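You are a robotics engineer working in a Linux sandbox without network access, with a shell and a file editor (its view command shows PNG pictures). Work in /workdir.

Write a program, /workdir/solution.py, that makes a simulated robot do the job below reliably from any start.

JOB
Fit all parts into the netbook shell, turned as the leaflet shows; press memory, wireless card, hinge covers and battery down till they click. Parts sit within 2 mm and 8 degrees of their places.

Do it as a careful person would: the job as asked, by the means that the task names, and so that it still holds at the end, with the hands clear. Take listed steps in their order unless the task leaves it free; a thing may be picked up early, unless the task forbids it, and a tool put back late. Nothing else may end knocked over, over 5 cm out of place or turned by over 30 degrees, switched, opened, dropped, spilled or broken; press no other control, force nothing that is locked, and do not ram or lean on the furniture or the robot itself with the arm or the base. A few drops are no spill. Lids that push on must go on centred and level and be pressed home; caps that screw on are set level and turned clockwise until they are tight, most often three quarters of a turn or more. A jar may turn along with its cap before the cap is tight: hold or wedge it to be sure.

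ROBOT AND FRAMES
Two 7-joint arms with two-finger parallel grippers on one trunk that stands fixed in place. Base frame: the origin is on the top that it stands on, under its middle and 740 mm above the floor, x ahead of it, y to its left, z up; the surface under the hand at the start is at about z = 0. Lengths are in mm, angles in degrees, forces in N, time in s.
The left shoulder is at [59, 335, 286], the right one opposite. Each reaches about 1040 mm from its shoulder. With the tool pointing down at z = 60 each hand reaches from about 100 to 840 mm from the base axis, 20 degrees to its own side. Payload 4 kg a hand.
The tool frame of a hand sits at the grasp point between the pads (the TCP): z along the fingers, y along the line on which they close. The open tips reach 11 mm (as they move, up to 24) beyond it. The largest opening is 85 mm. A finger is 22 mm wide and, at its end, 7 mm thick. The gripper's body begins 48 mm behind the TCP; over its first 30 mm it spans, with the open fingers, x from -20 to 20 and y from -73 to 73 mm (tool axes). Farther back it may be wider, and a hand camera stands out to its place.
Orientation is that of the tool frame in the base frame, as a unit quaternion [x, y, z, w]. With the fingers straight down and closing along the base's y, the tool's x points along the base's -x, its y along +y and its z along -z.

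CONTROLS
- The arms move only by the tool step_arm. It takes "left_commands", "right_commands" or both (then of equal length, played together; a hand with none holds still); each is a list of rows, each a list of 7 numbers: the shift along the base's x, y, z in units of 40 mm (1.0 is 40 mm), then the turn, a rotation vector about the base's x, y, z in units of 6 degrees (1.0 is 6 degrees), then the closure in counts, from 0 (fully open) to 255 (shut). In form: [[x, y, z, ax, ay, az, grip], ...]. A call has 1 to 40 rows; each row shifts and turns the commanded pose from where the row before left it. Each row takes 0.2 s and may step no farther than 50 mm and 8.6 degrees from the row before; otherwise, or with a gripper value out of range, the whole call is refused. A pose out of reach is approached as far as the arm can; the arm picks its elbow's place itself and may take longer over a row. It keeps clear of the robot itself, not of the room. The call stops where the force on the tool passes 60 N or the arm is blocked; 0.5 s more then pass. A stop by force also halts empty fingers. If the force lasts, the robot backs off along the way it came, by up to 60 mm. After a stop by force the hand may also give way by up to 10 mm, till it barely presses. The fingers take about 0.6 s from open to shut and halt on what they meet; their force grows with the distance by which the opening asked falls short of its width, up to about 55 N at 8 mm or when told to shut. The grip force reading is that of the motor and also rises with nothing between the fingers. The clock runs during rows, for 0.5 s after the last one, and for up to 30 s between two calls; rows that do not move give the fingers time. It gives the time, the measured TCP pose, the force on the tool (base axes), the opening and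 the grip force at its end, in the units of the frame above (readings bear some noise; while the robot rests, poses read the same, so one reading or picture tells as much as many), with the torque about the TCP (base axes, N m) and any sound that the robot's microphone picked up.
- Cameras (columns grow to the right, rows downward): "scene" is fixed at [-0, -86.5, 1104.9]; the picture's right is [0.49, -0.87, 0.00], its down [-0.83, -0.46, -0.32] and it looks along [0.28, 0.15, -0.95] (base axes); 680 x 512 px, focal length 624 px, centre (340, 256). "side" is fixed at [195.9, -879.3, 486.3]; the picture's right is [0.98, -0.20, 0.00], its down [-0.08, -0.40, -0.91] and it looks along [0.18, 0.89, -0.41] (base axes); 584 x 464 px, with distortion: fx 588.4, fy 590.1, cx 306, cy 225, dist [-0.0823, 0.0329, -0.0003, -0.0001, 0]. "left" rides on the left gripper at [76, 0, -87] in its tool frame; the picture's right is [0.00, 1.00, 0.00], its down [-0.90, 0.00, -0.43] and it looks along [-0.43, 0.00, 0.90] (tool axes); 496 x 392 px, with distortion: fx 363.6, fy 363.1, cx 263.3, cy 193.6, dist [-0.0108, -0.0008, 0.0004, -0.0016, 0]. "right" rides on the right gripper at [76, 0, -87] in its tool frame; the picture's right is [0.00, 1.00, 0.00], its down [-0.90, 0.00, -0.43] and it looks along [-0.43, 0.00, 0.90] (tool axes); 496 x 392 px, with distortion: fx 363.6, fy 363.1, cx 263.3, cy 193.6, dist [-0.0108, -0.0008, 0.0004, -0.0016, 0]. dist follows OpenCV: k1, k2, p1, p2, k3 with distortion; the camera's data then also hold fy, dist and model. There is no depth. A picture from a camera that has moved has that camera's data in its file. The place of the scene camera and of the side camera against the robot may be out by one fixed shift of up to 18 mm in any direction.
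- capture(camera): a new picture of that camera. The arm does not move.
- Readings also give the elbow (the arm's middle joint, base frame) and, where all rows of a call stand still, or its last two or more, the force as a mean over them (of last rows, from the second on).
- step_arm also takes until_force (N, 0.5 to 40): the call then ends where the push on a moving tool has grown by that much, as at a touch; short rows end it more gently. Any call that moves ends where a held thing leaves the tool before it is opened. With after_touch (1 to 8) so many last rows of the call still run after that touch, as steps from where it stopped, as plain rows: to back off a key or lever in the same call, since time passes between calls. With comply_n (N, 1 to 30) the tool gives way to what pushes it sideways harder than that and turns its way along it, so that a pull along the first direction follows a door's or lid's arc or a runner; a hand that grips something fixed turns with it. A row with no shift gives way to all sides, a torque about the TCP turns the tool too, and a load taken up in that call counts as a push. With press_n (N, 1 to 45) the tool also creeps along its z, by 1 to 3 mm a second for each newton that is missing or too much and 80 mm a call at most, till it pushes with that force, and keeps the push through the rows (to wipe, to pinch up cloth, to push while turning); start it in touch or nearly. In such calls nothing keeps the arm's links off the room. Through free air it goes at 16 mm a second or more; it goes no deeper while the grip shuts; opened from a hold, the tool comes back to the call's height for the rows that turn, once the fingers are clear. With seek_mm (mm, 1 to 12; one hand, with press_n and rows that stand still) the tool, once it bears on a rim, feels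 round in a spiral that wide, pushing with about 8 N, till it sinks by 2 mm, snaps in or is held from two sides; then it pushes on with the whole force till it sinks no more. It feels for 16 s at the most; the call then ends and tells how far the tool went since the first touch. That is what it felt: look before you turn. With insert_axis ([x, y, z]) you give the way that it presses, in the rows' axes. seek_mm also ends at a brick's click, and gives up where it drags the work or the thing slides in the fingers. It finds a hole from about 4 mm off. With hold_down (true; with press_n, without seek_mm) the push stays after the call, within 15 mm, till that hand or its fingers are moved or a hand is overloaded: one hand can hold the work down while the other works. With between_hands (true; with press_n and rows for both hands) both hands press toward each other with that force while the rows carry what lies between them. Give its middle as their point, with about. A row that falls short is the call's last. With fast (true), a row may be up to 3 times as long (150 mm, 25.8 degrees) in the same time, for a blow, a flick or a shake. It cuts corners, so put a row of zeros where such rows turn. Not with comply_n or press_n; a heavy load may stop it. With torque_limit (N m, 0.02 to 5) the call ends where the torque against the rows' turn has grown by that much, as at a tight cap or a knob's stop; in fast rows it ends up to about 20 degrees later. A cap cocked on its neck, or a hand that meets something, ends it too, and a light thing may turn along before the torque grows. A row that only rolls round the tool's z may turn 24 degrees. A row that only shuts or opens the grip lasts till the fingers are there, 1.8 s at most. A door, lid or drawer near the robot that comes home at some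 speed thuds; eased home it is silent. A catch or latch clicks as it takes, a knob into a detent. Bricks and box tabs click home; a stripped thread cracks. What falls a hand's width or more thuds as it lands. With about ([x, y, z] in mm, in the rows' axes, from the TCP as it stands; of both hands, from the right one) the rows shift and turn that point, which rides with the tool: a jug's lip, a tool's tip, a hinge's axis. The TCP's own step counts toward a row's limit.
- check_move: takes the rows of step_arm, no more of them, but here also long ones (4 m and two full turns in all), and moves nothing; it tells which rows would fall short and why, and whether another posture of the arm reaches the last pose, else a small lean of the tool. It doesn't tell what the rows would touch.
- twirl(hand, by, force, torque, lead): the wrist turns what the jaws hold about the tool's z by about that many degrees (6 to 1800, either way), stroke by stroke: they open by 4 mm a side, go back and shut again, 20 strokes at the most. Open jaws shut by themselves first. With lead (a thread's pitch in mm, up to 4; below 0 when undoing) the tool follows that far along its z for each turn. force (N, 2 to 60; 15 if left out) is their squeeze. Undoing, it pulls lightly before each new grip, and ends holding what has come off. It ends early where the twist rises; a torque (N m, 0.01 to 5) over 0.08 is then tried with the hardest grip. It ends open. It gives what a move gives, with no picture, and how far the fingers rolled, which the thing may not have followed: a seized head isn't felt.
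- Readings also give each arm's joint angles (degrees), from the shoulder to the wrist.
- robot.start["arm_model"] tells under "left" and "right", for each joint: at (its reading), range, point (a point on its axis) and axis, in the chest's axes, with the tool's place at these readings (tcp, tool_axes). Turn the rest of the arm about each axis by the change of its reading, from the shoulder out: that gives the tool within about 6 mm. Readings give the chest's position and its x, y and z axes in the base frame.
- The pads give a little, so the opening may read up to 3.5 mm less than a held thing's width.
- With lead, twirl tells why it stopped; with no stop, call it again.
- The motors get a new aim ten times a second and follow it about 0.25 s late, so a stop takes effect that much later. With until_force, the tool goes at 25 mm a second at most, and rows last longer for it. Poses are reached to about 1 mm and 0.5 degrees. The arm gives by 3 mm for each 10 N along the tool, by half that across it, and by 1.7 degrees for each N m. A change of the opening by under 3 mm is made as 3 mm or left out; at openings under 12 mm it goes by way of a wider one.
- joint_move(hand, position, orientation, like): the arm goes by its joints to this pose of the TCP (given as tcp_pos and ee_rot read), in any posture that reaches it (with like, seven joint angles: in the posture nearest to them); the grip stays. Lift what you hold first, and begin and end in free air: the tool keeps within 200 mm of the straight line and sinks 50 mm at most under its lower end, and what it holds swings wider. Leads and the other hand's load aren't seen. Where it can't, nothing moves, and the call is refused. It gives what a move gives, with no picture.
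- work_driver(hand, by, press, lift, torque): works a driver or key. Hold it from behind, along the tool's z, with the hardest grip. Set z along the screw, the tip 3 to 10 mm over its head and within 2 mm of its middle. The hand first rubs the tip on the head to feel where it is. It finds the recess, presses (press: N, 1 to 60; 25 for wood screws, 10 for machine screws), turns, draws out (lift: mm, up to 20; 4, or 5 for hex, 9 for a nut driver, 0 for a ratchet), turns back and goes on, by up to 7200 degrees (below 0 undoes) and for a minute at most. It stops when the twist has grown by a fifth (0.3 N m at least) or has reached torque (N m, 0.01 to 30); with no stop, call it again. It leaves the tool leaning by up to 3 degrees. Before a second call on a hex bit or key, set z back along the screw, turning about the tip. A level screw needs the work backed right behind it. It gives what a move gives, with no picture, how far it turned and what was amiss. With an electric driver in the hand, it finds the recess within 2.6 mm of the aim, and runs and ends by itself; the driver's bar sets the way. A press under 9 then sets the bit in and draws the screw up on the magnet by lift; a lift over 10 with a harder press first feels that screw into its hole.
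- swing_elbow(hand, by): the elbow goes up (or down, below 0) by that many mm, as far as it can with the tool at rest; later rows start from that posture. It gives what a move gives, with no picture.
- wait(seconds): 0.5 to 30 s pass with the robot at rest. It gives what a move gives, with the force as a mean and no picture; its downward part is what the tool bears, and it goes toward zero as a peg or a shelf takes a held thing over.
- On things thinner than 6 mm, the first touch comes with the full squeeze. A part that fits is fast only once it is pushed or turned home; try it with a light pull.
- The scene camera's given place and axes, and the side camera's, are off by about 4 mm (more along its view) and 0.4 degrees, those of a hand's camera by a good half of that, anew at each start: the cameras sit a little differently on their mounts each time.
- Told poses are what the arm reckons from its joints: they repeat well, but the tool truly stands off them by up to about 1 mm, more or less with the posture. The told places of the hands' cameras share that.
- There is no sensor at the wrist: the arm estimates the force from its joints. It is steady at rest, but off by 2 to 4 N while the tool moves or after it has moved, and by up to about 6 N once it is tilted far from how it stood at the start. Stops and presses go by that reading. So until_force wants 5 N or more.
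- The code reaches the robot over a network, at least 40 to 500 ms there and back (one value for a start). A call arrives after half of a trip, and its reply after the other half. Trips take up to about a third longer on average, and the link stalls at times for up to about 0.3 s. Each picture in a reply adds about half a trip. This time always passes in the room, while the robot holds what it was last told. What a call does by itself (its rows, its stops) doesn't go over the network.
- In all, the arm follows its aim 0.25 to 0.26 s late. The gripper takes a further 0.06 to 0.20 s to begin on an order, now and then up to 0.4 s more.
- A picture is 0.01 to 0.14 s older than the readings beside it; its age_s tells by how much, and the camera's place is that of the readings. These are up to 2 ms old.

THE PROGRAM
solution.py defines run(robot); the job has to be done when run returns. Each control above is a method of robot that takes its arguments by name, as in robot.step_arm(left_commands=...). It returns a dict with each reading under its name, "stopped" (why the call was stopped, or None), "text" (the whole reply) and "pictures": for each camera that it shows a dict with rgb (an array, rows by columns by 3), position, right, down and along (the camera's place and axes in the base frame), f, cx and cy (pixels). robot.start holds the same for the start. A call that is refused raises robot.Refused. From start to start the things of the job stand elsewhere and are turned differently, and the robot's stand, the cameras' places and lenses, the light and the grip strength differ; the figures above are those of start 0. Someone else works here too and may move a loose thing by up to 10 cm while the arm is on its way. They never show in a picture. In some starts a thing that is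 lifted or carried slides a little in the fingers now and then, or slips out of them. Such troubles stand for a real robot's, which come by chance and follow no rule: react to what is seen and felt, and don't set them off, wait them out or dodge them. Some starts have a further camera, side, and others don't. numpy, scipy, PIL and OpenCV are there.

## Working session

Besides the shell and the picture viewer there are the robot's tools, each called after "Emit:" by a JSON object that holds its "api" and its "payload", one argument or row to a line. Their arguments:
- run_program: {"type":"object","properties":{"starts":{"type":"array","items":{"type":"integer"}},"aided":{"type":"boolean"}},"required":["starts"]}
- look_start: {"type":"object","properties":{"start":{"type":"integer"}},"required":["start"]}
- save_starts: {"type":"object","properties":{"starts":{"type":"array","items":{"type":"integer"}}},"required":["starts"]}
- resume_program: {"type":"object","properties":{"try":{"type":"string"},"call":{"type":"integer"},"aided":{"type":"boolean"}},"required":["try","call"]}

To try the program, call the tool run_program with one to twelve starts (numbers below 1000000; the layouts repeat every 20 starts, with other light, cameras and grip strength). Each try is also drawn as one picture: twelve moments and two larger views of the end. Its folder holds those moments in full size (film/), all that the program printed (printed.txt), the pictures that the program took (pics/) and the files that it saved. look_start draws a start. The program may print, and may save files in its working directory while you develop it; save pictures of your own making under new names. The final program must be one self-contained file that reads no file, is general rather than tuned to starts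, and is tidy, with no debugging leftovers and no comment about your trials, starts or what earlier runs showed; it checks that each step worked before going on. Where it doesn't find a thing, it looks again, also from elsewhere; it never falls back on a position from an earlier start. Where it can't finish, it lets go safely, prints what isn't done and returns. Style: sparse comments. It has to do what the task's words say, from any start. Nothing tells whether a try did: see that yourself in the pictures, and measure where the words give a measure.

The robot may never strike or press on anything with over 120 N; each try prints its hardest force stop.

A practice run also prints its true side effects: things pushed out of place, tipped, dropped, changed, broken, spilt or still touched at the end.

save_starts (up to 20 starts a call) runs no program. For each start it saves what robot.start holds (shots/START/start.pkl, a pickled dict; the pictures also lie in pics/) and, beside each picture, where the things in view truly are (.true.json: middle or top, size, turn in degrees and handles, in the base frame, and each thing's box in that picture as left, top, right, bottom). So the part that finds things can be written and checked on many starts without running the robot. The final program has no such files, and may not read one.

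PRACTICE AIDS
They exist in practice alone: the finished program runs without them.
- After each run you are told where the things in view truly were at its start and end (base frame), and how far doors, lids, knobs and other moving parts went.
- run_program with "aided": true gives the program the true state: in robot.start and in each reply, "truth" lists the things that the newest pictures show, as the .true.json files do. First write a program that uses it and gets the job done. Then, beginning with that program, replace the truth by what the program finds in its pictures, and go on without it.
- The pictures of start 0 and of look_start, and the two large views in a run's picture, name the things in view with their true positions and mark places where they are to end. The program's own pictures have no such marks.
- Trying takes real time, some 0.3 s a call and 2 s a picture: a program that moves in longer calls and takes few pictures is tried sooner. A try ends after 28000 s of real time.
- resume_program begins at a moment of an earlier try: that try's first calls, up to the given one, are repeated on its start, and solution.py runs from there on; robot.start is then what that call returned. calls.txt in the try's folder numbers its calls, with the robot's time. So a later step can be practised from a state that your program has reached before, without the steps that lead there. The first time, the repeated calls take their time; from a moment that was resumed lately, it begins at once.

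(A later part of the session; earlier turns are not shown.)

Emit:
{"api": "run_program", "payload": {
  "starts": [40,41,42,43,44,45,46,47,48,49,50,59]
}}

```text
start 40: the program ran to its end; ended at 1367 s after 1002 calls; force stops 0; side effects: none; picture: runs/017_start40/film.png
truly, at the start (base frame, mm): green main board middle [451.0, 347.0, 16.0], turned -20.0 degrees; coin cell middle [196.0, 315.0, 18.0], turned -90.0 degrees; copper heat sink middle [415.0, 186.0, 14.0], turned 170.0 degrees; flat fan middle [327.0, 321.0, 14.0], turned -101.0 degrees; port board middle [409.0, -254.0, 19.0], turned -136.0 degrees; flash drive middle [436.0, -205.0, 13.0], turned -94.0 degrees; card reader middle [351.0, -198.0, 14.0], turned -110.0 degrees; charging inlet middle [339.0, -298.0, 16.0], turned -108.0 degrees; netbook speaker middle [126.0, 272.0, 8.0], turned -176.0 degrees; drive buffer middle [462.0, -327.0, 15.0], turned 0.0 degrees; lid hinge middle [483.0, 7.0, 14.0], turned 2.0 degrees; netbook speaker middle [44.0, 83.0, 8.0], turned -50.0 degrees; drive buffer middle [492.0, -363.0, 7.0], turned -107.0 degrees; lid hinge middle [274.0, -279.0, 17.0], turned 80.0 degrees; blue memory module middle [256.0, 290.0, 17.0], turned -90.0 degrees; wireless card middle [259.0, 200.0, 17.0], turned -84.0 degrees
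truly, at the end (base frame, mm): green main board middle [345.0, 53.0, 22.0], turned -90.0 degrees; coin cell middle [321.0, 85.0, 20.0], turned -116.0 degrees; copper heat sink middle [362.0, 75.0, 23.0], turned 90.0 degrees; flat fan middle [363.0, -53.0, 17.0], turned -180.0 degrees; port board middle [330.0, -103.0, 20.0], turned -90.0 degrees; flash drive middle [289.0, -56.0, 16.0], turned -90.0 degrees; card reader middle [281.0, 49.0, 17.0], turned -90.0 degrees; charging inlet middle [374.0, -118.0, 19.0], turned -90.0 degrees; netbook speaker middle [281.0, 113.0, 19.0], turned 90.0 degrees; drive buffer middle [289.0, -20.0, 18.0], turned 43.0 degrees; lid hinge middle [414.0, 114.0, 20.0], turned -90.0 degrees; netbook speaker middle [283.0, -115.0, 19.0], turned -90.0 degrees; drive buffer middle [289.0, -92.0, 18.0], turned -60.0 degrees; lid hinge middle [416.0, -114.0, 20.0], turned 91.0 degrees; blue memory module middle [321.0, 29.0, 20.0], turned -90.0 degrees; wireless card middle [367.0, 7.0, 20.0], turned -90.0 degrees
done

start 41: the program ran to its end; ended at 1345 s after 922 calls; force stops 0; side effects: none; picture: runs/017_start41/film.png
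truly, at the start (base frame, mm): green main board middle [396.0, 46.0, 20.0], turned -154.0 degrees; coin cell middle [199.0, -134.0, 18.0], turned -45.0 degrees; copper heat sink middle [478.0, -41.0, 14.0], turned -89.0 degrees; flat fan middle [275.0, -20.0, 14.0], turned 134.0 degrees; port board middle [749.0, -491.0, 14.0], turned -60.0 degrees; flash drive middle [736.0, -331.0, 13.0], turned -49.0 degrees; card reader middle [696.0, -366.0, 14.0], turned -18.0 degrees; charging inlet middle [840.0, -360.0, 8.0], turned 176.0 degrees; netbook speaker middle [234.0, -417.0, 8.0], turned -62.0 degrees; drive buffer middle [811.0, -449.0, 15.0], turned -160.0 degrees; lid hinge middle [624.0, -397.0, 17.0], turned 8.0 degrees; netbook speaker middle [328.0, -374.0, 8.0], turned 92.0 degrees; drive buffer middle [690.0, -416.0, 15.0], turned 77.0 degrees; lid hinge middle [639.0, -474.0, 17.0], turned -45.0 degrees; blue memory module middle [259.0, -109.0, 17.0], turned -45.0 degrees; wireless card middle [325.0, -170.0, 17.0], turned -39.0 degrees
truly, at the end (base frame, mm): green main board middle [491.0, -213.0, 22.0], turned -45.0 degrees; coin cell middle [451.0, -207.0, 20.0], turned -26.0 degrees; copper heat sink middle [488.0, -186.0, 23.0], turned -45.0 degrees; flat fan middle [577.0, -275.0, 17.0], turned 45.0 degrees; port board middle [589.0, -334.0, 20.0], turned -45.0 degrees; flash drive middle [527.0, -329.0, 16.0], turned -45.0 degrees; card reader middle [447.0, -260.0, 17.0], turned -45.0 degrees; charging inlet middle [631.0, -313.0, 19.0], turned 135.0 degrees; netbook speaker middle [564.0, -376.0, 19.0], turned -44.0 degrees; drive buffer middle [553.0, -355.0, 18.0], turned -50.0 degrees; lid hinge middle [496.0, -120.0, 20.0],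 turned -45.0 degrees; netbook speaker middle [403.0, -214.0, 19.0], turned 135.0 degrees; drive buffer middle [501.0, -303.0, 18.0], turned 87.0 degrees; lid hinge middle [658.0, -282.0, 20.0], turned -45.0 degrees; blue memory module middle [491.0, -247.0, 20.0], turned -45.0 degrees; wireless card middle [539.0, -230.0, 20.0], turned -46.0 degrees
done

start 42: the program ran to its end; ended at 1613 s after 992 calls; force stops 0; side effects: none; picture: runs/017_start42/film.png
truly, at the start (base frame, mm): green main board middle [471.0, 353.0, 16.0], turned 75.0 degrees; coin cell middle [196.0, 315.0, 18.0], turned -90.0 degrees; copper heat sink middle [323.0, 212.0, 14.0], turned -95.0 degrees; flat fan middle [340.0, 290.0, 14.0], turned 6.0 degrees; port board middle [450.0, -296.0, 21.0], turned -135.0 degrees; flash drive middle [449.0, -223.0, 13.0], turned -88.0 degrees; card reader middle [364.0, -168.0, 14.0], turned 46.0 degrees; charging inlet middle [489.0, -364.0, 8.0], turned -46.0 degrees; netbook speaker middle [79.0, 168.0, 8.0], turned -42.0 degrees; drive buffer middle [437.0, -364.0, 7.0], turned 61.0 degrees; lid hinge middle [299.0, -190.0, 17.0], turned -95.0 degrees; netbook speaker middle [189.0, 260.0, 16.0], turned -140.0 degrees; drive buffer middle [409.0, -358.0, 5.0], turned -180.0 degrees; lid hinge middle [266.0, -271.0, 17.0], turned -58.0 degrees; blue memory module middle [256.0, 290.0, 17.0], turned -90.0 degrees; wireless card middle [259.0, 200.0, 17.0], turned -84.0 degrees
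truly, at the end (base frame, mm): green main board middle [346.0, 53.0, 22.0], turned -90.0 degrees; coin cell middle [322.0, 85.0, 20.0], turned -109.0 degrees; copper heat sink middle [363.0, 76.0, 23.0], turned -90.0 degrees; flat fan middle [363.0, -52.0, 17.0], turned 0.0 degrees; port board middle [330.0, -102.0, 20.0], turned -90.0 degrees; flash drive middle [289.0, -55.0, 16.0], turned -90.0 degrees; card reader middle [282.0, 50.0, 17.0], turned 90.0 degrees; charging inlet middle [374.0, -117.0, 19.0], turned 90.0 degrees; netbook speaker middle [283.0, -114.0, 19.0], turned -90.0 degrees; drive buffer middle [290.0, -91.0, 18.0], turned 113.0 degrees; lid hinge middle [416.0, 114.0, 20.0], turned -90.0 degrees; netbook speaker middle [283.0, 114.0, 19.0], turned -90.0 degrees; drive buffer middle [290.0, -19.0, 18.0], turned -68.0 degrees; lid hinge middle [416.0, -114.0, 20.0], turned -90.0 degrees; blue memory module middle [322.0, 30.0, 20.0], turned -90.0 degrees; wireless card middle [368.0, 7.0, 20.0], turned -90.0 degrees
done

start 43: the program ran to its end; ended at 1451 s after 1042 calls; force stops 0; side effects: none; picture: runs/017_start43/film.png
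truly, at the start (base frame, mm): green main board middle [511.0, 310.0, 21.0], turned -72.0 degrees; coin cell middle [246.0, 315.0, 18.0], turned -90.0 degrees; copper heat sink middle [373.0, 212.0, 14.0], turned -95.0 degrees; flat fan middle [371.0, 305.0, 14.0], turned -86.0 degrees; port board middle [489.0, -352.0, 14.0], turned 114.0 degrees; flash drive middle [486.0, -205.0, 13.0], turned -94.0 degrees; card reader middle [426.0, -210.0, 14.0], turned -101.0 degrees; charging inlet middle [469.0, -301.0, 16.0], turned -2.0 degrees; netbook speaker middle [172.0, 162.0, 8.0], turned -86.0 degrees; drive buffer middle [351.0, -286.0, 15.0], turned -88.0 degrees; lid hinge middle [355.0, -223.0, 17.0], turned 79.0 degrees; netbook speaker middle [290.0, 370.0, 10.0], turned 111.0 degrees; drive buffer middle [540.0, -285.0, 7.0], turned 27.0 degrees; lid hinge middle [321.0, -339.0, 17.0], turned -145.0 degrees; blue memory module middle [306.0, 290.0, 17.0], turned -90.0 degrees; wireless card middle [309.0, 200.0, 17.0], turned -84.0 degrees
truly, at the end (base frame, mm): green main board middle [395.0, 54.0, 22.0], turned -90.0 degrees; coin cell middle [371.0, 86.0, 20.0], turned -114.0 degrees; copper heat sink middle [412.0, 75.0, 23.0], turned -90.0 degrees; flat fan middle [412.0, -51.0, 17.0], turned -90.0 degrees; port board middle [379.0, -101.0, 20.0], turned -90.0 degrees; flash drive middle [339.0, -55.0, 16.0], turned -90.0 degrees; card reader middle [330.0, 50.0, 17.0], turned -90.0 degrees; charging inlet middle [423.0, -117.0, 19.0], turned 90.0 degrees; netbook speaker middle [332.0, 114.0, 19.0], turned -90.0 degrees; drive buffer middle [339.0, -18.0, 18.0], turned -64.0 degrees; lid hinge middle [465.0, 115.0, 20.0], turned 90.0 degrees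; netbook speaker middle [332.0, -114.0, 19.0], turned 90.0 degrees; drive buffer middle [339.0, -90.0, 18.0], turned 22.0 degrees; lid hinge middle [465.0, -113.0, 20.0], turned -90.0 degrees; blue memory module middle [371.0, 30.0, 20.0], turned -90.0 degrees; wireless card middle [417.0, 8.0, 20.0], turned -90.0 degrees
done

start 44: the program ran to its end; ended at 1549 s after 1110 calls; force stops 0; side effects: none; picture: runs/017_start44/film.png
truly, at the start (base frame, mm): green main board middle [493.0, 277.0, 19.0], turned -124.0 degrees; coin cell middle [246.0, 265.0, 18.0], turned -90.0 degrees; copper heat sink middle [373.0, 162.0, 14.0], turned -95.0 degrees; flat fan middle [376.0, 304.0, 13.0], turned 83.0 degrees; port board middle [515.0, -324.0, 17.0], turned -122.0 degrees; flash drive middle [486.0, -255.0, 13.0], turned -94.0 degrees; card reader middle [530.0, -127.0, 12.0], turned 180.0 degrees; charging inlet middle [357.0, -306.0, 16.0], turned 169.0 degrees; netbook speaker middle [119.0, 155.0, 8.0], turned 40.0 degrees; drive buffer middle [315.0, -283.0, 15.0], turned -159.0 degrees; lid hinge middle [534.0, -188.0, 14.0], turned -10.0 degrees; netbook speaker middle [165.0, 275.0, 8.0], turned -5.0 degrees; drive buffer middle [373.0, -414.0, 7.0], turned -85.0 degrees; lid hinge middle [323.0, -369.0, 17.0], turned 108.0 degrees; blue memory module middle [306.0, 240.0, 17.0], turned -90.0 degrees; wireless card middle [309.0, 150.0, 17.0], turned -84.0 degrees
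truly, at the end (base frame, mm): green main board middle [397.0, 3.0, 22.0], turned -90.0 degrees; coin cell middle [373.0, 35.0, 20.0], turned -110.0 degrees; copper heat sink middle [413.0, 25.0, 23.0], turned -90.0 degrees; flat fan middle [413.0, -102.0, 17.0], turned 0.0 degrees; port board middle [381.0, -152.0, 20.0], turned -90.0 degrees; flash drive middle [341.0, -105.0, 16.0], turned -90.0 degrees; card reader middle [332.0, 0.0, 17.0], turned 90.0 degrees; charging inlet middle [424.0, -167.0, 19.0], turned -90.0 degrees; netbook speaker middle [334.0, 64.0, 19.0], turned 90.0 degrees; drive buffer middle [340.0, -69.0, 18.0], turned -157.0 degrees; lid hinge middle [466.0, 64.0, 20.0], turned 90.0 degrees; netbook speaker middle [334.0, -163.0, 19.0], turned 90.0 degrees; lid hinge middle [467.0, -164.0, 20.0], turned 90.0 degrees; blue memory module middle [372.0, -21.0, 20.0], turned -90.0 degrees; wireless card middle [418.0, -43.0, 20.0], turned -88.0 degrees; hinge cover middle [466.0, 64.0, 23.0], turned -90.0 degrees
done

start 45: the program ran to its end; ended at 1459 s after 992 calls; force stops 0; side effects: none; picture: runs/017_start45/film.png
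truly, at the start (base frame, mm): green main board middle [501.0, 296.0, 22.0], turned 176.0 degrees; coin cell middle [246.0, 315.0, 18.0], turned -90.0 degrees; copper heat sink middle [373.0, 212.0, 14.0], turned -95.0 degrees; flat fan middle [371.0, 305.0, 14.0], turned -86.0 degrees; port board middle [487.0, -259.0, 18.0], turned 120.0 degrees; flash drive middle [486.0, -205.0, 13.0], turned -94.0 degrees; card reader middle [407.0, -170.0, 14.0], turned -88.0 degrees; charging inlet middle [373.0, -244.0, 16.0], turned 29.0 degrees; netbook speaker middle [199.0, 218.0, 11.0], turned 117.0 degrees; drive buffer middle [364.0, -303.0, 15.0], turned -48.0 degrees; lid hinge middle [349.0, -190.0, 17.0], turned -95.0 degrees; netbook speaker middle [133.0, 203.0, 8.0], turned 8.0 degrees; drive buffer middle [334.0, -326.0, 15.0], turned 9.0 degrees; lid hinge middle [421.0, -354.0, 16.0], turned 18.0 degrees; blue memory module middle [306.0, 290.0, 17.0], turned -90.0 degrees; wireless card middle [309.0, 200.0, 17.0], turned -84.0 degrees
truly, at the end (base frame, mm): green main board middle [397.0, 53.0, 22.0], turned -90.0 degrees; coin cell middle [373.0, 86.0, 20.0], turned -111.0 degrees; copper heat sink middle [414.0, 75.0, 23.0], turned -90.0 degrees; flat fan middle [413.0, -52.0, 17.0], turned -90.0 degrees; port board middle [380.0, -102.0, 20.0], turned -90.0 degrees; flash drive middle [340.0, -55.0, 16.0], turned -90.0 degrees; card reader middle [332.0, 49.0, 17.0], turned -90.0 degrees; charging inlet middle [424.0, -117.0, 19.0], turned 90.0 degrees; netbook speaker middle [333.0, 114.0, 19.0], turned 90.0 degrees; drive buffer middle [340.0, -19.0, 18.0], turned -16.0 degrees; lid hinge middle [466.0, 114.0, 20.0], turned -90.0 degrees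; netbook speaker middle [333.0, -114.0, 19.0], turned -90.0 degrees; drive buffer middle [340.0, -91.0, 18.0], turned -19.0 degrees; lid hinge middle [466.0, -114.0, 20.0], turned 90.0 degrees; blue memory module middle [373.0, 29.0, 20.0], turned -90.0 degrees; wireless card middle [419.0, 7.0, 20.0], turned -90.0 degrees
done

start 46: the program ran to its end; ended at 1332 s after 979 calls; force stops 0; side effects: none; picture: runs/017_start46/film.png
truly, at the start (base frame, mm): green main board middle [487.0, 252.0, 15.0], turned 174.0 degrees; coin cell middle [246.0, 215.0, 18.0], turned -90.0 degrees; copper heat sink middle [380.0, 85.0, 14.0], turned -178.0 degrees; flat fan middle [371.0, 205.0, 14.0], turned -86.0 degrees; port board middle [334.0, -433.0, 14.0], turned -20.0 degrees; flash drive middle [486.0, -305.0, 13.0], turned -94.0 degrees; card reader middle [428.0, -284.0, 14.0], turned 5.0 degrees; charging inlet middle [446.0, -466.0, 8.0], turned -76.0 degrees; netbook speaker middle [180.0, 94.0, 8.0], turned 55.0 degrees; drive buffer middle [325.0, -358.0, 15.0], turned 179.0 degrees; lid hinge middle [371.0, -311.0, 17.0], turned 82.0 degrees; netbook speaker middle [135.0, 142.0, 8.0], turned -177.0 degrees; drive buffer middle [413.0, -412.0, 15.0], turned 134.0 degrees; lid hinge middle [501.0, -463.0, 14.0], turned 132.0 degrees; blue memory module middle [306.0, 190.0, 17.0], turned -90.0 degrees; wireless card middle [309.0, 100.0, 17.0], turned -84.0 degrees
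truly, at the end (base frame, mm): green main board middle [396.0, -47.0, 22.0], turned -90.0 degrees; coin cell middle [371.0, -15.0, 20.0], turned -124.0 degrees; copper heat sink middle [413.0, -25.0, 23.0], turned 90.0 degrees; flat fan middle [413.0, -152.0, 17.0], turned -90.0 degrees; port board middle [380.0, -202.0, 20.0], turned -90.0 degrees; flash drive middle [341.0, -156.0, 16.0], turned -90.0 degrees; card reader middle [332.0, -51.0, 17.0], turned 90.0 degrees; charging inlet middle [424.0, -217.0, 19.0], turned -91.0 degrees; netbook speaker middle [333.0, 13.0, 19.0], turned 90.0 degrees; drive buffer middle [340.0, -119.0, 18.0], turned -113.0 degrees; lid hinge middle [465.0, 14.0, 20.0], turned 90.0 degrees; netbook speaker middle [333.0, -215.0, 19.0], turned 90.0 degrees; drive buffer middle [340.0, -191.0, 18.0], turned -177.0 degrees; lid hinge middle [466.0, -214.0, 20.0], turned 90.0 degrees; blue memory module middle [372.0, -71.0, 20.0], turned -90.0 degrees; wireless card middle [418.0, -93.0, 20.0], turned -88.0 degrees
done

start 47: the program ran to its end; ended at 1389 s after 983 calls; force stops 0; side effects: none; picture: runs/017_start47/film.png
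truly, at the start (base frame, mm): green main board middle [419.0, 155.0, 23.0], turned -90.0 degrees; coin cell middle [196.0, 215.0, 18.0], turned -90.0 degrees; copper heat sink middle [323.0, 112.0, 14.0], turned -95.0 degrees; flat fan middle [332.0, 225.0, 14.0], turned -76.0 degrees; port board middle [415.0, -426.0, 18.0], turned 33.0 degrees; flash drive middle [436.0, -305.0, 13.0], turned -94.0 degrees; card reader middle [471.0, -106.0, 14.0], turned -94.0 degrees; charging inlet middle [355.0, -399.0, 16.0], turned 178.0 degrees; netbook speaker middle [161.0, 48.0, 14.0], turned 135.0 degrees; drive buffer middle [366.0, -445.0, 15.0], turned 22.0 degrees; lid hinge middle [312.0, -319.0, 17.0], turned 7.0 degrees; netbook speaker middle [90.0, -63.0, 8.0], turned -108.0 degrees; drive buffer middle [263.0, -301.0, 15.0], turned 40.0 degrees; lid hinge middle [291.0, -413.0, 17.0], turned -149.0 degrees; blue memory module middle [256.0, 190.0, 17.0], turned -90.0 degrees; wireless card middle [259.0, 100.0, 17.0], turned -84.0 degrees
truly, at the end (base frame, mm): green main board middle [344.0, -47.0, 22.0], turned -90.0 degrees; coin cell middle [320.0, -15.0, 20.0], turned -119.0 degrees; copper heat sink middle [362.0, -25.0, 23.0], turned -90.0 degrees; flat fan middle [362.0, -153.0, 17.0], turned -90.0 degrees; port board middle [329.0, -202.0, 20.0], turned -90.0 degrees; flash drive middle [289.0, -156.0, 16.0], turned -90.0 degrees; card reader middle [281.0, -50.0, 17.0], turned -90.0 degrees; charging inlet middle [373.0, -218.0, 19.0], turned -90.0 degrees; netbook speaker middle [282.0, 14.0, 19.0], turned 90.0 degrees; drive buffer middle [289.0, -191.0, 18.0], turned 72.0 degrees; lid hinge middle [415.0, 13.0, 20.0], turned 90.0 degrees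; netbook speaker middle [282.0, -214.0, 19.0], turned 90.0 degrees; drive buffer middle [289.0, -119.0, 18.0], turned 45.0 degrees; lid hinge middle [414.0, -214.0, 20.0], turned -90.0 degrees; blue memory module middle [320.0, -71.0, 20.0], turned -90.0 degrees; wireless card middle [366.0, -94.0, 20.0], turned -90.0 degrees
done

start 48: the program ran to its end; ended at 1572 s after 956 calls; force stops 0; side effects: none; picture: runs/017_start48/film.png
truly, at the start (base frame, mm): green main board middle [444.0, 332.0, 18.0], turned 142.0 degrees; coin cell middle [196.0, 315.0, 18.0], turned -90.0 degrees; copper heat sink middle [326.0, 192.0, 14.0], turned 76.0 degrees; flat fan middle [321.0, 305.0, 14.0], turned -86.0 degrees; port board middle [469.0, -229.0, 14.0], turned -180.0 degrees; flash drive middle [448.0, -173.0, 13.0], turned 89.0 degrees; card reader middle [385.0, -195.0, 14.0], turned 117.0 degrees; charging inlet middle [296.0, -304.0, 16.0], turned -80.0 degrees; netbook speaker middle [44.0, 115.0, 8.0], turned -114.0 degrees; drive buffer middle [475.0, -334.0, 15.0], turned 11.0 degrees; lid hinge middle [333.0, -199.0, 17.0], turned 7.0 degrees; netbook speaker middle [107.0, 124.0, 8.0], turned 87.0 degrees; drive buffer middle [298.0, -336.0, 15.0], turned 57.0 degrees; lid hinge middle [270.0, -164.0, 17.0], turned -176.0 degrees; blue memory module middle [256.0, 290.0, 17.0], turned -90.0 degrees; wireless card middle [259.0, 200.0, 17.0], turned -84.0 degrees
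truly, at the end (base frame, mm): green main board middle [346.0, 53.0, 22.0], turned -90.0 degrees; coin cell middle [323.0, 85.0, 20.0], turned -111.0 degrees; copper heat sink middle [364.0, 75.0, 23.0], turned 90.0 degrees; flat fan middle [363.0, -52.0, 17.0], turned -90.0 degrees; port board middle [330.0, -102.0, 20.0], turned -90.0 degrees; flash drive middle [290.0, -55.0, 16.0], turned -90.0 degrees; card reader middle [282.0, 50.0, 17.0], turned 90.0 degrees; charging inlet middle [374.0, -117.0, 19.0], turned -90.0 degrees; netbook speaker middle [283.0, -114.0, 19.0], turned -90.0 degrees; drive buffer middle [289.0, -91.0, 18.0], turned 57.0 degrees; lid hinge middle [415.0, -114.0, 20.0], turned 90.0 degrees; netbook speaker middle [283.0, 114.0, 19.0], turned 90.0 degrees; drive buffer middle [289.0, -19.0, 18.0], turned 74.0 degrees; lid hinge middle [416.0, 113.0, 20.0], turned -90.0 degrees; blue memory module middle [322.0, 29.0, 20.0], turned -90.0 degrees; wireless card middle [368.0, 7.0, 20.0], turned -90.0 degrees
done

start 49: the program ran to its end; ended at 1272 s after 897 calls; force stops 0; side effects: none; picture: runs/017_start49/film.png
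truly, at the start (base frame, mm): green main board middle [478.0, 324.0, 19.0], turned -112.0 degrees; coin cell middle [246.0, 315.0, 18.0], turned -90.0 degrees; copper heat sink middle [373.0, 212.0, 14.0], turned -95.0 degrees; flat fan middle [371.0, 305.0, 14.0], turned -86.0 degrees; port board middle [530.0, -250.0, 13.0], turned 24.0 degrees; flash drive middle [486.0, -205.0, 13.0], turned -94.0 degrees; card reader middle [419.0, -204.0, 14.0], turned 112.0 degrees; charging inlet middle [500.0, -364.0, 8.0], turned 0.0 degrees; netbook speaker middle [201.0, 217.0, 11.0], turned 75.0 degrees; drive buffer middle [541.0, -343.0, 7.0], turned -32.0 degrees; lid hinge middle [349.0, -190.0, 17.0], turned -95.0 degrees; drive buffer middle [364.0, -331.0, 15.0], turned -37.0 degrees; lid hinge middle [322.0, -265.0, 17.0], turned -85.0 degrees; blue memory module middle [306.0, 290.0, 17.0], turned -90.0 degrees; wireless card middle [309.0, 200.0, 17.0], turned -84.0 degrees; hinge cover middle [225.0, -197.0, 17.0], turned 158.0 degrees
truly, at the end (base frame, mm): green main board middle [396.0, 53.0, 22.0], turned -90.0 degrees; coin cell middle [372.0, 84.0, 20.0], turned -109.0 degrees; copper heat sink middle [413.0, 74.0, 23.0], turned -90.0 degrees; flat fan middle [413.0, -52.0, 17.0], turned -90.0 degrees; port board middle [381.0, -102.0, 20.0], turned -90.0 degrees; flash drive middle [340.0, -56.0, 16.0], turned -90.0 degrees; card reader middle [333.0, 50.0, 17.0], turned 90.0 degrees; charging inlet middle [424.0, -117.0, 19.0], turned 90.0 degrees; netbook speaker middle [334.0, 114.0, 19.0], turned 90.0 degrees; drive buffer middle [340.0, -91.0, 18.0], turned 22.0 degrees; lid hinge middle [467.0, 114.0, 20.0], turned -90.0 degrees;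 netbook speaker middle [333.0, -114.0, 19.0], turned 90.0 degrees; drive buffer middle [340.0, -19.0, 18.0], turned 21.0 degrees; lid hinge middle [466.0, -114.0, 20.0], turned -90.0 degrees; blue memory module middle [372.0, 29.0, 20.0], turned -90.0 degrees; wireless card middle [418.0, 7.0, 20.0], turned -90.0 degrees
done

start 50: the program ran to its end; ended at 5492 s after 3116 calls; force stops 0; side effects: none; picture: runs/017_start50/film.png
truly, at the start (base frame, mm): green main board middle [486.0, 259.0, 21.0], turned 10.0 degrees; coin cell middle [246.0, 265.0, 18.0], turned -90.0 degrees; copper heat sink middle [444.0, 125.0, 14.0], turned 3.0 degrees; flat fan middle [360.0, 238.0, 14.0], turned 96.0 degrees; port board middle [415.0, -304.0, 14.0], turned -168.0 degrees; flash drive middle [486.0, -255.0, 13.0], turned -94.0 degrees; card reader middle [419.0, -242.0, 14.0], turned -83.0 degrees; charging inlet middle [501.0, -398.0, 16.0], turned 37.0 degrees; netbook speaker middle [180.0, 125.0, 8.0], turned 102.0 degrees; drive buffer middle [363.0, -331.0, 15.0], turned 45.0 degrees; lid hinge middle [349.0, -240.0, 17.0], turned -95.0 degrees; netbook speaker middle [194.0, 179.0, 8.0], turned -66.0 degrees; drive buffer middle [334.0, -350.0, 15.0], turned 50.0 degrees; lid hinge middle [428.0, -415.0, 14.0], turned 48.0 degrees; blue memory module middle [306.0, 240.0, 17.0], turned -90.0 degrees; wireless card middle [309.0, 150.0, 17.0], turned -84.0 degrees
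truly, at the end (base frame, mm): green main board middle [394.0, -69.0, 36.0], turned -81.0 degrees; coin cell middle [246.0, 265.0, 18.0], turned -90.0 degrees; copper heat sink middle [444.0, 125.0, 14.0], turned 3.0 degrees; flat fan middle [379.0, -77.0, 17.0], turned 84.0 degrees; port board middle [342.0, -123.0, 20.0], turned -93.0 degrees; flash drive middle [306.0, -73.0, 16.0], turned -96.0 degrees; card reader middle [308.0, 33.0, 17.0], turned -96.0 degrees; charging inlet middle [383.0, -143.0, 19.0], turned 84.0 degrees; netbook speaker middle [316.0, 96.0, 19.0], turned 84.0 degrees; drive buffer middle [309.0, -37.0, 18.0], turned 89.0 degrees; lid hinge middle [448.0, 83.0, 20.0], turned -96.0 degrees; netbook speaker middle [293.0, -131.0, 19.0], turned -96.0 degrees; drive buffer middle [302.0, -109.0, 18.0], turned 15.0 degrees; lid hinge middle [425.0, -144.0, 20.0], turned 84.0 degrees; blue memory module middle [306.0, 240.0, 17.0], turned -90.0 degrees; wireless card middle [309.0, 150.0, 17.0], turned -84.0 degrees
EXC Stuck('the shell is no longer to be seen')
['main board not fitted', 'coin cell not fitted', 'wireless card not fitted', 'memory module not fitted', 'heat sink not fitted', 'hinge cover not fitted']

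start 59: the program ran to its end; ended at 1491 s after 1035 calls; force stops 0; side effects: none; picture: runs/017_start59/film.png
truly, at the start (base frame, mm): green main board middle [484.0, 234.0, 23.0], turned 90.0 degrees; coin cell middle [246.0, 265.0, 18.0], turned -90.0 degrees; copper heat sink middle [389.0, 146.0, 14.0], turned -143.0 degrees; flat fan middle [369.0, 275.0, 14.0], turned -114.0 degrees; port board middle [446.0, -351.0, 14.0], turned -159.0 degrees; flash drive middle [486.0, -255.0, 13.0], turned -94.0 degrees; card reader middle [419.0, -242.0, 14.0], turned -83.0 degrees; charging inlet middle [538.0, -362.0, 8.0], turned 170.0 degrees; netbook speaker middle [292.0, 315.0, 8.0], turned 0.0 degrees; drive buffer middle [494.0, -409.0, 5.0], turned 7.0 degrees; lid hinge middle [377.0, -229.0, 17.0], turned -2.0 degrees; netbook speaker middle [286.0, 15.0, 16.0], turned 179.0 degrees; drive buffer middle [536.0, -294.0, 7.0], turned 9.0 degrees; lid hinge middle [315.0, -227.0, 17.0], turned 153.0 degrees; blue memory module middle [306.0, 240.0, 17.0], turned -90.0 degrees; wireless card middle [309.0, 150.0, 17.0], turned -84.0 degrees
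truly, at the end (base frame, mm): green main board middle [396.0, 3.0, 22.0], turned -90.0 degrees; coin cell middle [372.0, 36.0, 20.0], turned -115.0 degrees; copper heat sink middle [413.0, 25.0, 23.0], turned -90.0 degrees; flat fan middle [413.0, -101.0, 17.0], turned 180.0 degrees; port board middle [381.0, -151.0, 20.0], turned -90.0 degrees; flash drive middle [340.0, -104.0, 16.0], turned -90.0 degrees; card reader middle [332.0, 1.0, 17.0], turned -90.0 degrees; charging inlet middle [425.0, -166.0, 19.0], turned -90.0 degrees; netbook speaker middle [334.0, -163.0, 19.0], turned -90.0 degrees; drive buffer middle [340.0, -141.0, 18.0], turned 143.0 degrees; lid hinge middle [466.0, 65.0, 20.0], turned 90.0 degrees; netbook speaker middle [334.0, 65.0, 19.0], turned 90.0 degrees; drive buffer middle [340.0, -69.0, 18.0], turned 111.0 degrees; lid hinge middle [466.0, -163.0, 20.0], turned 90.0 degrees; blue memory module middle [372.0, -21.0, 20.0], turned -90.0 degrees; wireless card middle [418.0, -43.0, 20.0], turned -90.0 degrees
done
```

```bash
cd /workdir && cat ev.py && python3 ev.py 017 50 | cut -c1-220 | head -90
```

```text
import sys,re
run,starts=sys.argv[1],sys.argv[2:]
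for s in starts:
    print('##### start',s)
    n=t=0;kind=''
    for l in open(f'runs/{run}_start{s}/log.txt'):
        m=re.match(r'  #(\d+)( t(\d+))?',l)
        if m:
            n=int(m.group(1)); t=int(m.group(3) or t)
            if 'REFUSED' in l or 'passed its limit' in l or 'blocked' in l or 'thud' in l or 'crack' in l: print(n,t,'   ',l.strip()[:30],'...',l.strip()[-130:])
            continue
        if re.match(r'(BARRED|NOT TAKEN|PUT ASIDE|SLIPPED|SITS NOT|SEARCH|sought|Trace|   slid|PLAN .* None)',l): print(n,t,kind,'|',l.strip()[:110])
        elif l.startswith('===='): kind=l.strip()[5:]
##### start 50
203 391 FILL card reader | SITS NOT card reader s0.74 n249 [ 0.29  0.34  0.96 -0.66 -3.17  0.78]
386 676 FILL drive buffer | slid s0.35 n26 [-0.58 -0.33  3.74 -0.85  1.49 -0.  ]
403 699 FILL drive buffer | slid s0.61 n38 [ 0.39  0.46 -3.89 -1.7   3.09 -0.12]
473 830 FILL main board | sought 3.246488812425156 [3.39 1.15 3.25] [-3.2 -0.4  5.9]
485 851 FILL main board | sought 4.225646589591527 [ 2.05 -0.31  4.23] [-0.8 -1.4 -0.6]
486 852 FILL main board | PUT ASIDE
552 972 FILL main board | sought 4.001873556625405 [2.5  0.85 4.  ] [-1.1  0.6  6.4]
564 993 FILL main board | sought 4.700441899061815 [1.5  0.14 4.7 ] [ 1.5 -1.4 -0.8]
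565 994 FILL main board | PUT ASIDE
638 1124 FILL main board | sought 3.9165021642930213 [1.79 1.86 3.92] [-6.8  1.5 12.6]
654 1150 FILL main board | sought 4.076276076666616 [1.68 1.39 4.08] [-0.5 -0.9  0.5]
655 1152 FILL main board | PUT ASIDE
720 1275 FILL main board | sought 3.5263159166749745 [2.5  0.33 3.53] [-2.3  1.7  7.2]
736 1302 FILL main board | sought 3.862974682164719 [-1.51 -3.25  3.86] [ 0.1 -2.2  0.2]
737 1304 FILL main board | PUT ASIDE
806 1434 FILL main board | sought 3.5615924713158407 [2.2  3.31 3.56] [-1.3  4.3  7.6]
825 1478 FILL main board | sought 4.21154001797084 [2.97 1.74 4.21] [-2.1  2.8  6. ]
826 1480 FILL main board | PUT ASIDE
902 1609 FILL main board | sought 3.9890959766561593 [ 1.94 -2.23  3.99] [ 4.6 -0.7  6. ]
916 1644 FILL main board | sought 3.533198539292286 [ 1.1  -2.9   3.53] [ 4.6 -2.8  4.2]
917 1646 FILL main board | PUT ASIDE
921 1652 FILL main board | slid s0.49 n446 [ 0.05  1.01  2.06  6.57 -0.42 -0.08]
968 1744 FILL main board | sought 2.7177408319758953 [3.12 1.94 2.72] [-3.  -0.6  7.5]
999 1806 FILL main board | sought 2.377725391856032 [3.68 2.24 2.38] [-1.3  1.   9.9]
1000 1808 FILL main board | PUT ASIDE
1004 1814 FILL main board | slid s0.40 n700 [ 0.11 -0.21  2.21 -0.04 -0.06 -0.08]
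1034 1868 FILL main board | NOT TAKEN
1093 1988 FILL main board | sought 3.5522491958579465 [4.3  2.04 3.55] [-1.9  2.2  7.7]
1109 2028 FILL main board | sought 5.1918124063058215 [1.06 0.16 5.19] [-0.3 -3.   6.9]
1110 2029 FILL main board | PUT ASIDE
1142 2091 FILL main board | NOT TAKEN
1353 2434 FILL hinge cover | SITS NOT hinge cover s0.61 n256 [ 0.82  0.56  3.29  0.92  0.09 -1.  ]
1360 2444 FILL hinge cover | SITS NOT hinge cover s0.59 n490 [ 1.    0.29  3.6   0.06 -0.61 -1.06]
1402 2510 FILL hinge cover | SITS NOT hinge cover s0.61 n247 [ 0.42  0.57  3.46  0.18  0.28 -0.32]
1408 2519 FILL hinge cover | SITS NOT hinge cover s0.56 n494 [ 1.04  1.15  2.74  0.04  0.22 -0.81]
1448 2584 FILL hinge cover | SITS NOT hinge cover s0.63 n256 [-1.27 -0.59  3.35 -0.8  -0.26 -0.82]
1455 2595 FILL hinge cover | SITS NOT hinge cover s0.60 n488 [-1.23 -0.37  3.36 -0.52  0.16 -1.27]
1500 2665 FILL hinge cover | SITS NOT hinge cover s0.60 n246 [-0.38 -0.92  3.54 -0.22 -0.44 -0.18]
1506 2674 FILL hinge cover | SITS NOT hinge cover s0.56 n488 [-0.85 -1.24  2.75 -0.17 -0.2  -0.48]
1549 2743 FILL hinge cover | SITS NOT hinge cover s0.63 n256 [-1.36 -0.7   3.28 -1.14 -0.34 -0.99]
1556 2754 FILL hinge cover | SITS NOT hinge cover s0.58 n488 [-1.23 -0.25  3.43 -0.39  0.22 -0.95]
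1596 2816 FILL hinge cover | SITS NOT hinge cover s0.56 n247 [-0.56 -0.65  3.92 -0.23 -0.33  0.25]
1603 2826 FILL hinge cover | SITS NOT hinge cover s0.55 n490 [-1.34 -1.02  3.36 -0.22 -0.32  0.32]
1660 2916 FILL hinge cover | sought 3.7149441992349566 [3.22 1.63 3.71] [ 0.  -2.1  0.4]
1679 2941 FILL hinge cover | SITS NOT hinge cover s0.62 n230 [ 2.32 -1.48  4.07 -0.25  0.61  0.29]
1724 3011 FILL hinge cover | SITS NOT hinge cover s0.59 n246 [ 0.57  0.68  3.51 -0.08  0.46  0.02]
1730 3020 FILL hinge cover | SITS NOT hinge cover s0.57 n488 [1.01 0.92 2.25 0.15 0.14 0.1 ]
1782 3100 FILL hinge cover | SITS NOT hinge cover s0.64 n260 [ 0.64  0.44  3.17  0.92  0.12 -1.34]
1789 3110 FILL hinge cover | SITS NOT hinge cover s0.61 n507 [ 0.76  0.15  3.38  0.25 -0.21 -1.21]
1872 3258 FILL hinge cover | sought 17.43897437227431 [ 3.54  1.   17.44] [-0.3  0.8  9.4]
1886 3293 FILL hinge cover | sought 17.662793061214707 [ 3.3   1.22 17.66] [0.6 1.4 7.7]
1887 3294 FILL hinge cover | PUT ASIDE
2078 3626 FILL battery | sought 4.609032014043734 [-4.28 -2.82  4.61] [ 2.7 -3.5  6.3]
2100 3673 FILL battery | sought 5.977479509999718 [0.12 0.23 5.98] [-0.4 -2.8  4.4]
2101 3674 FILL battery | PUT ASIDE
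2105 3681 FILL battery | slid s0.73 n216 [ 0.17 -0.26  3.55  0.19 -1.56 -0.16]
2180 3813 FILL battery | sought 3.6161076169595887 [-1.61  2.31  3.62] [-5.9 -7.   7.4]
2183 3815 FILL battery | PUT ASIDE
2263 3959 FILL battery | sought 3.8159298937356496 [5.41 2.18 3.82] [-4.5  2.3  7.4]
2275 3974 FILL battery | slid s0.69 n238 [-0.22 -0.07  1.84 -0.03  0.23 -0.02]
2284 3994 FILL battery | sought 2.6228768749566598 [3.07 3.16 2.62] [ 0.8 -1.9 -3.1]
2412 4228 FILL main board | sought 4.209358251212407 [4.43 1.36 4.21] [-4.5 -1.3  7.1]
2432 4259 FILL main board | sought 4.446820251262459 [0.99 0.6  4.45] [ 0.4 -2.4 -0.9]
2433 4260 FILL main board | PUT ASIDE
2495 4363 FILL main board | sought 4.1656023587102595 [-0.61 -2.32  4.17] [ 0.1 -1.4 -2.4]
2524 4421 FILL main board | sought 3.8014395377796006 [4.16 0.09 3.8 ] [-3.4 -0.6  8.3]
2525 4423 FILL main board | PUT ASIDE
2610 4572 FILL main board | sought 4.51605654945179 [2.13 3.27 4.52] [-4.5  1.1  6.1]
2631 4606 FILL main board | sought 4.290152399948603 [1.46 1.35 4.29] [ 0.3 -2.8  1.5]
2632 4608 FILL main board | PUT ASIDE
2704 4740 FILL main board | sought 3.514657872060617 [3.93 0.92 3.51] [-0.5  1.5  3.6]
2708 4743 FILL main board | slid s0.34 n700 [ 0.6   0.16  2.2   0.68 -0.48  0.29]
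2726 4788 FILL main board | sought 4.648611363201752 [2.5  1.69 4.65] [-6.2  2.9  9.6]
2727 4790 FILL main board | PUT ASIDE
2768 4854 FILL main board | slid s0.47 n434 [ 0.03 -0.25  2.1  -0.77 -0.19 -0.36]
2804 4924 FILL main board | sought 4.628624840751442 [0.09 0.18 4.63] [-4.8 -6.2  8.6]
2819 4962 FILL main board | sought 5.592117888230391 [-0.35  1.85  5.59] [ 4.  -0.9  8.9]
2820 4963 FILL main board | PUT ASIDE
2875 5055 FILL main board | sought 4.187111754264677 [ 2.06 -1.92  4.19] [ 1.2 -3.4  0.8]
2887 5075 FILL main board | sought 4.071993000683612 [ 0.83 -2.46  4.07] [ 0.2 -3.8  0.1]
2888 5077 FILL main board | PUT ASIDE
2920 5136 FILL main board | NOT TAKEN
2990 5272 FILL main board | sought 3.7613701197081895 [-0.43  0.55  3.76] [-0.9 -6.9 10. ]
3012 5309 FILL main board | sought 4.15225429772525 [0.52 3.18 4.15] [ 0.1 -3.3  0.6]
3013 5311 FILL main board | PUT ASIDE
3092 5451 FILL main board | sought 4.420639518920517 [2.21 8.14 4.42] [-5.1 -5.5  9.1]
3103 5464 FILL main board | Traceback (most recent call last):
```

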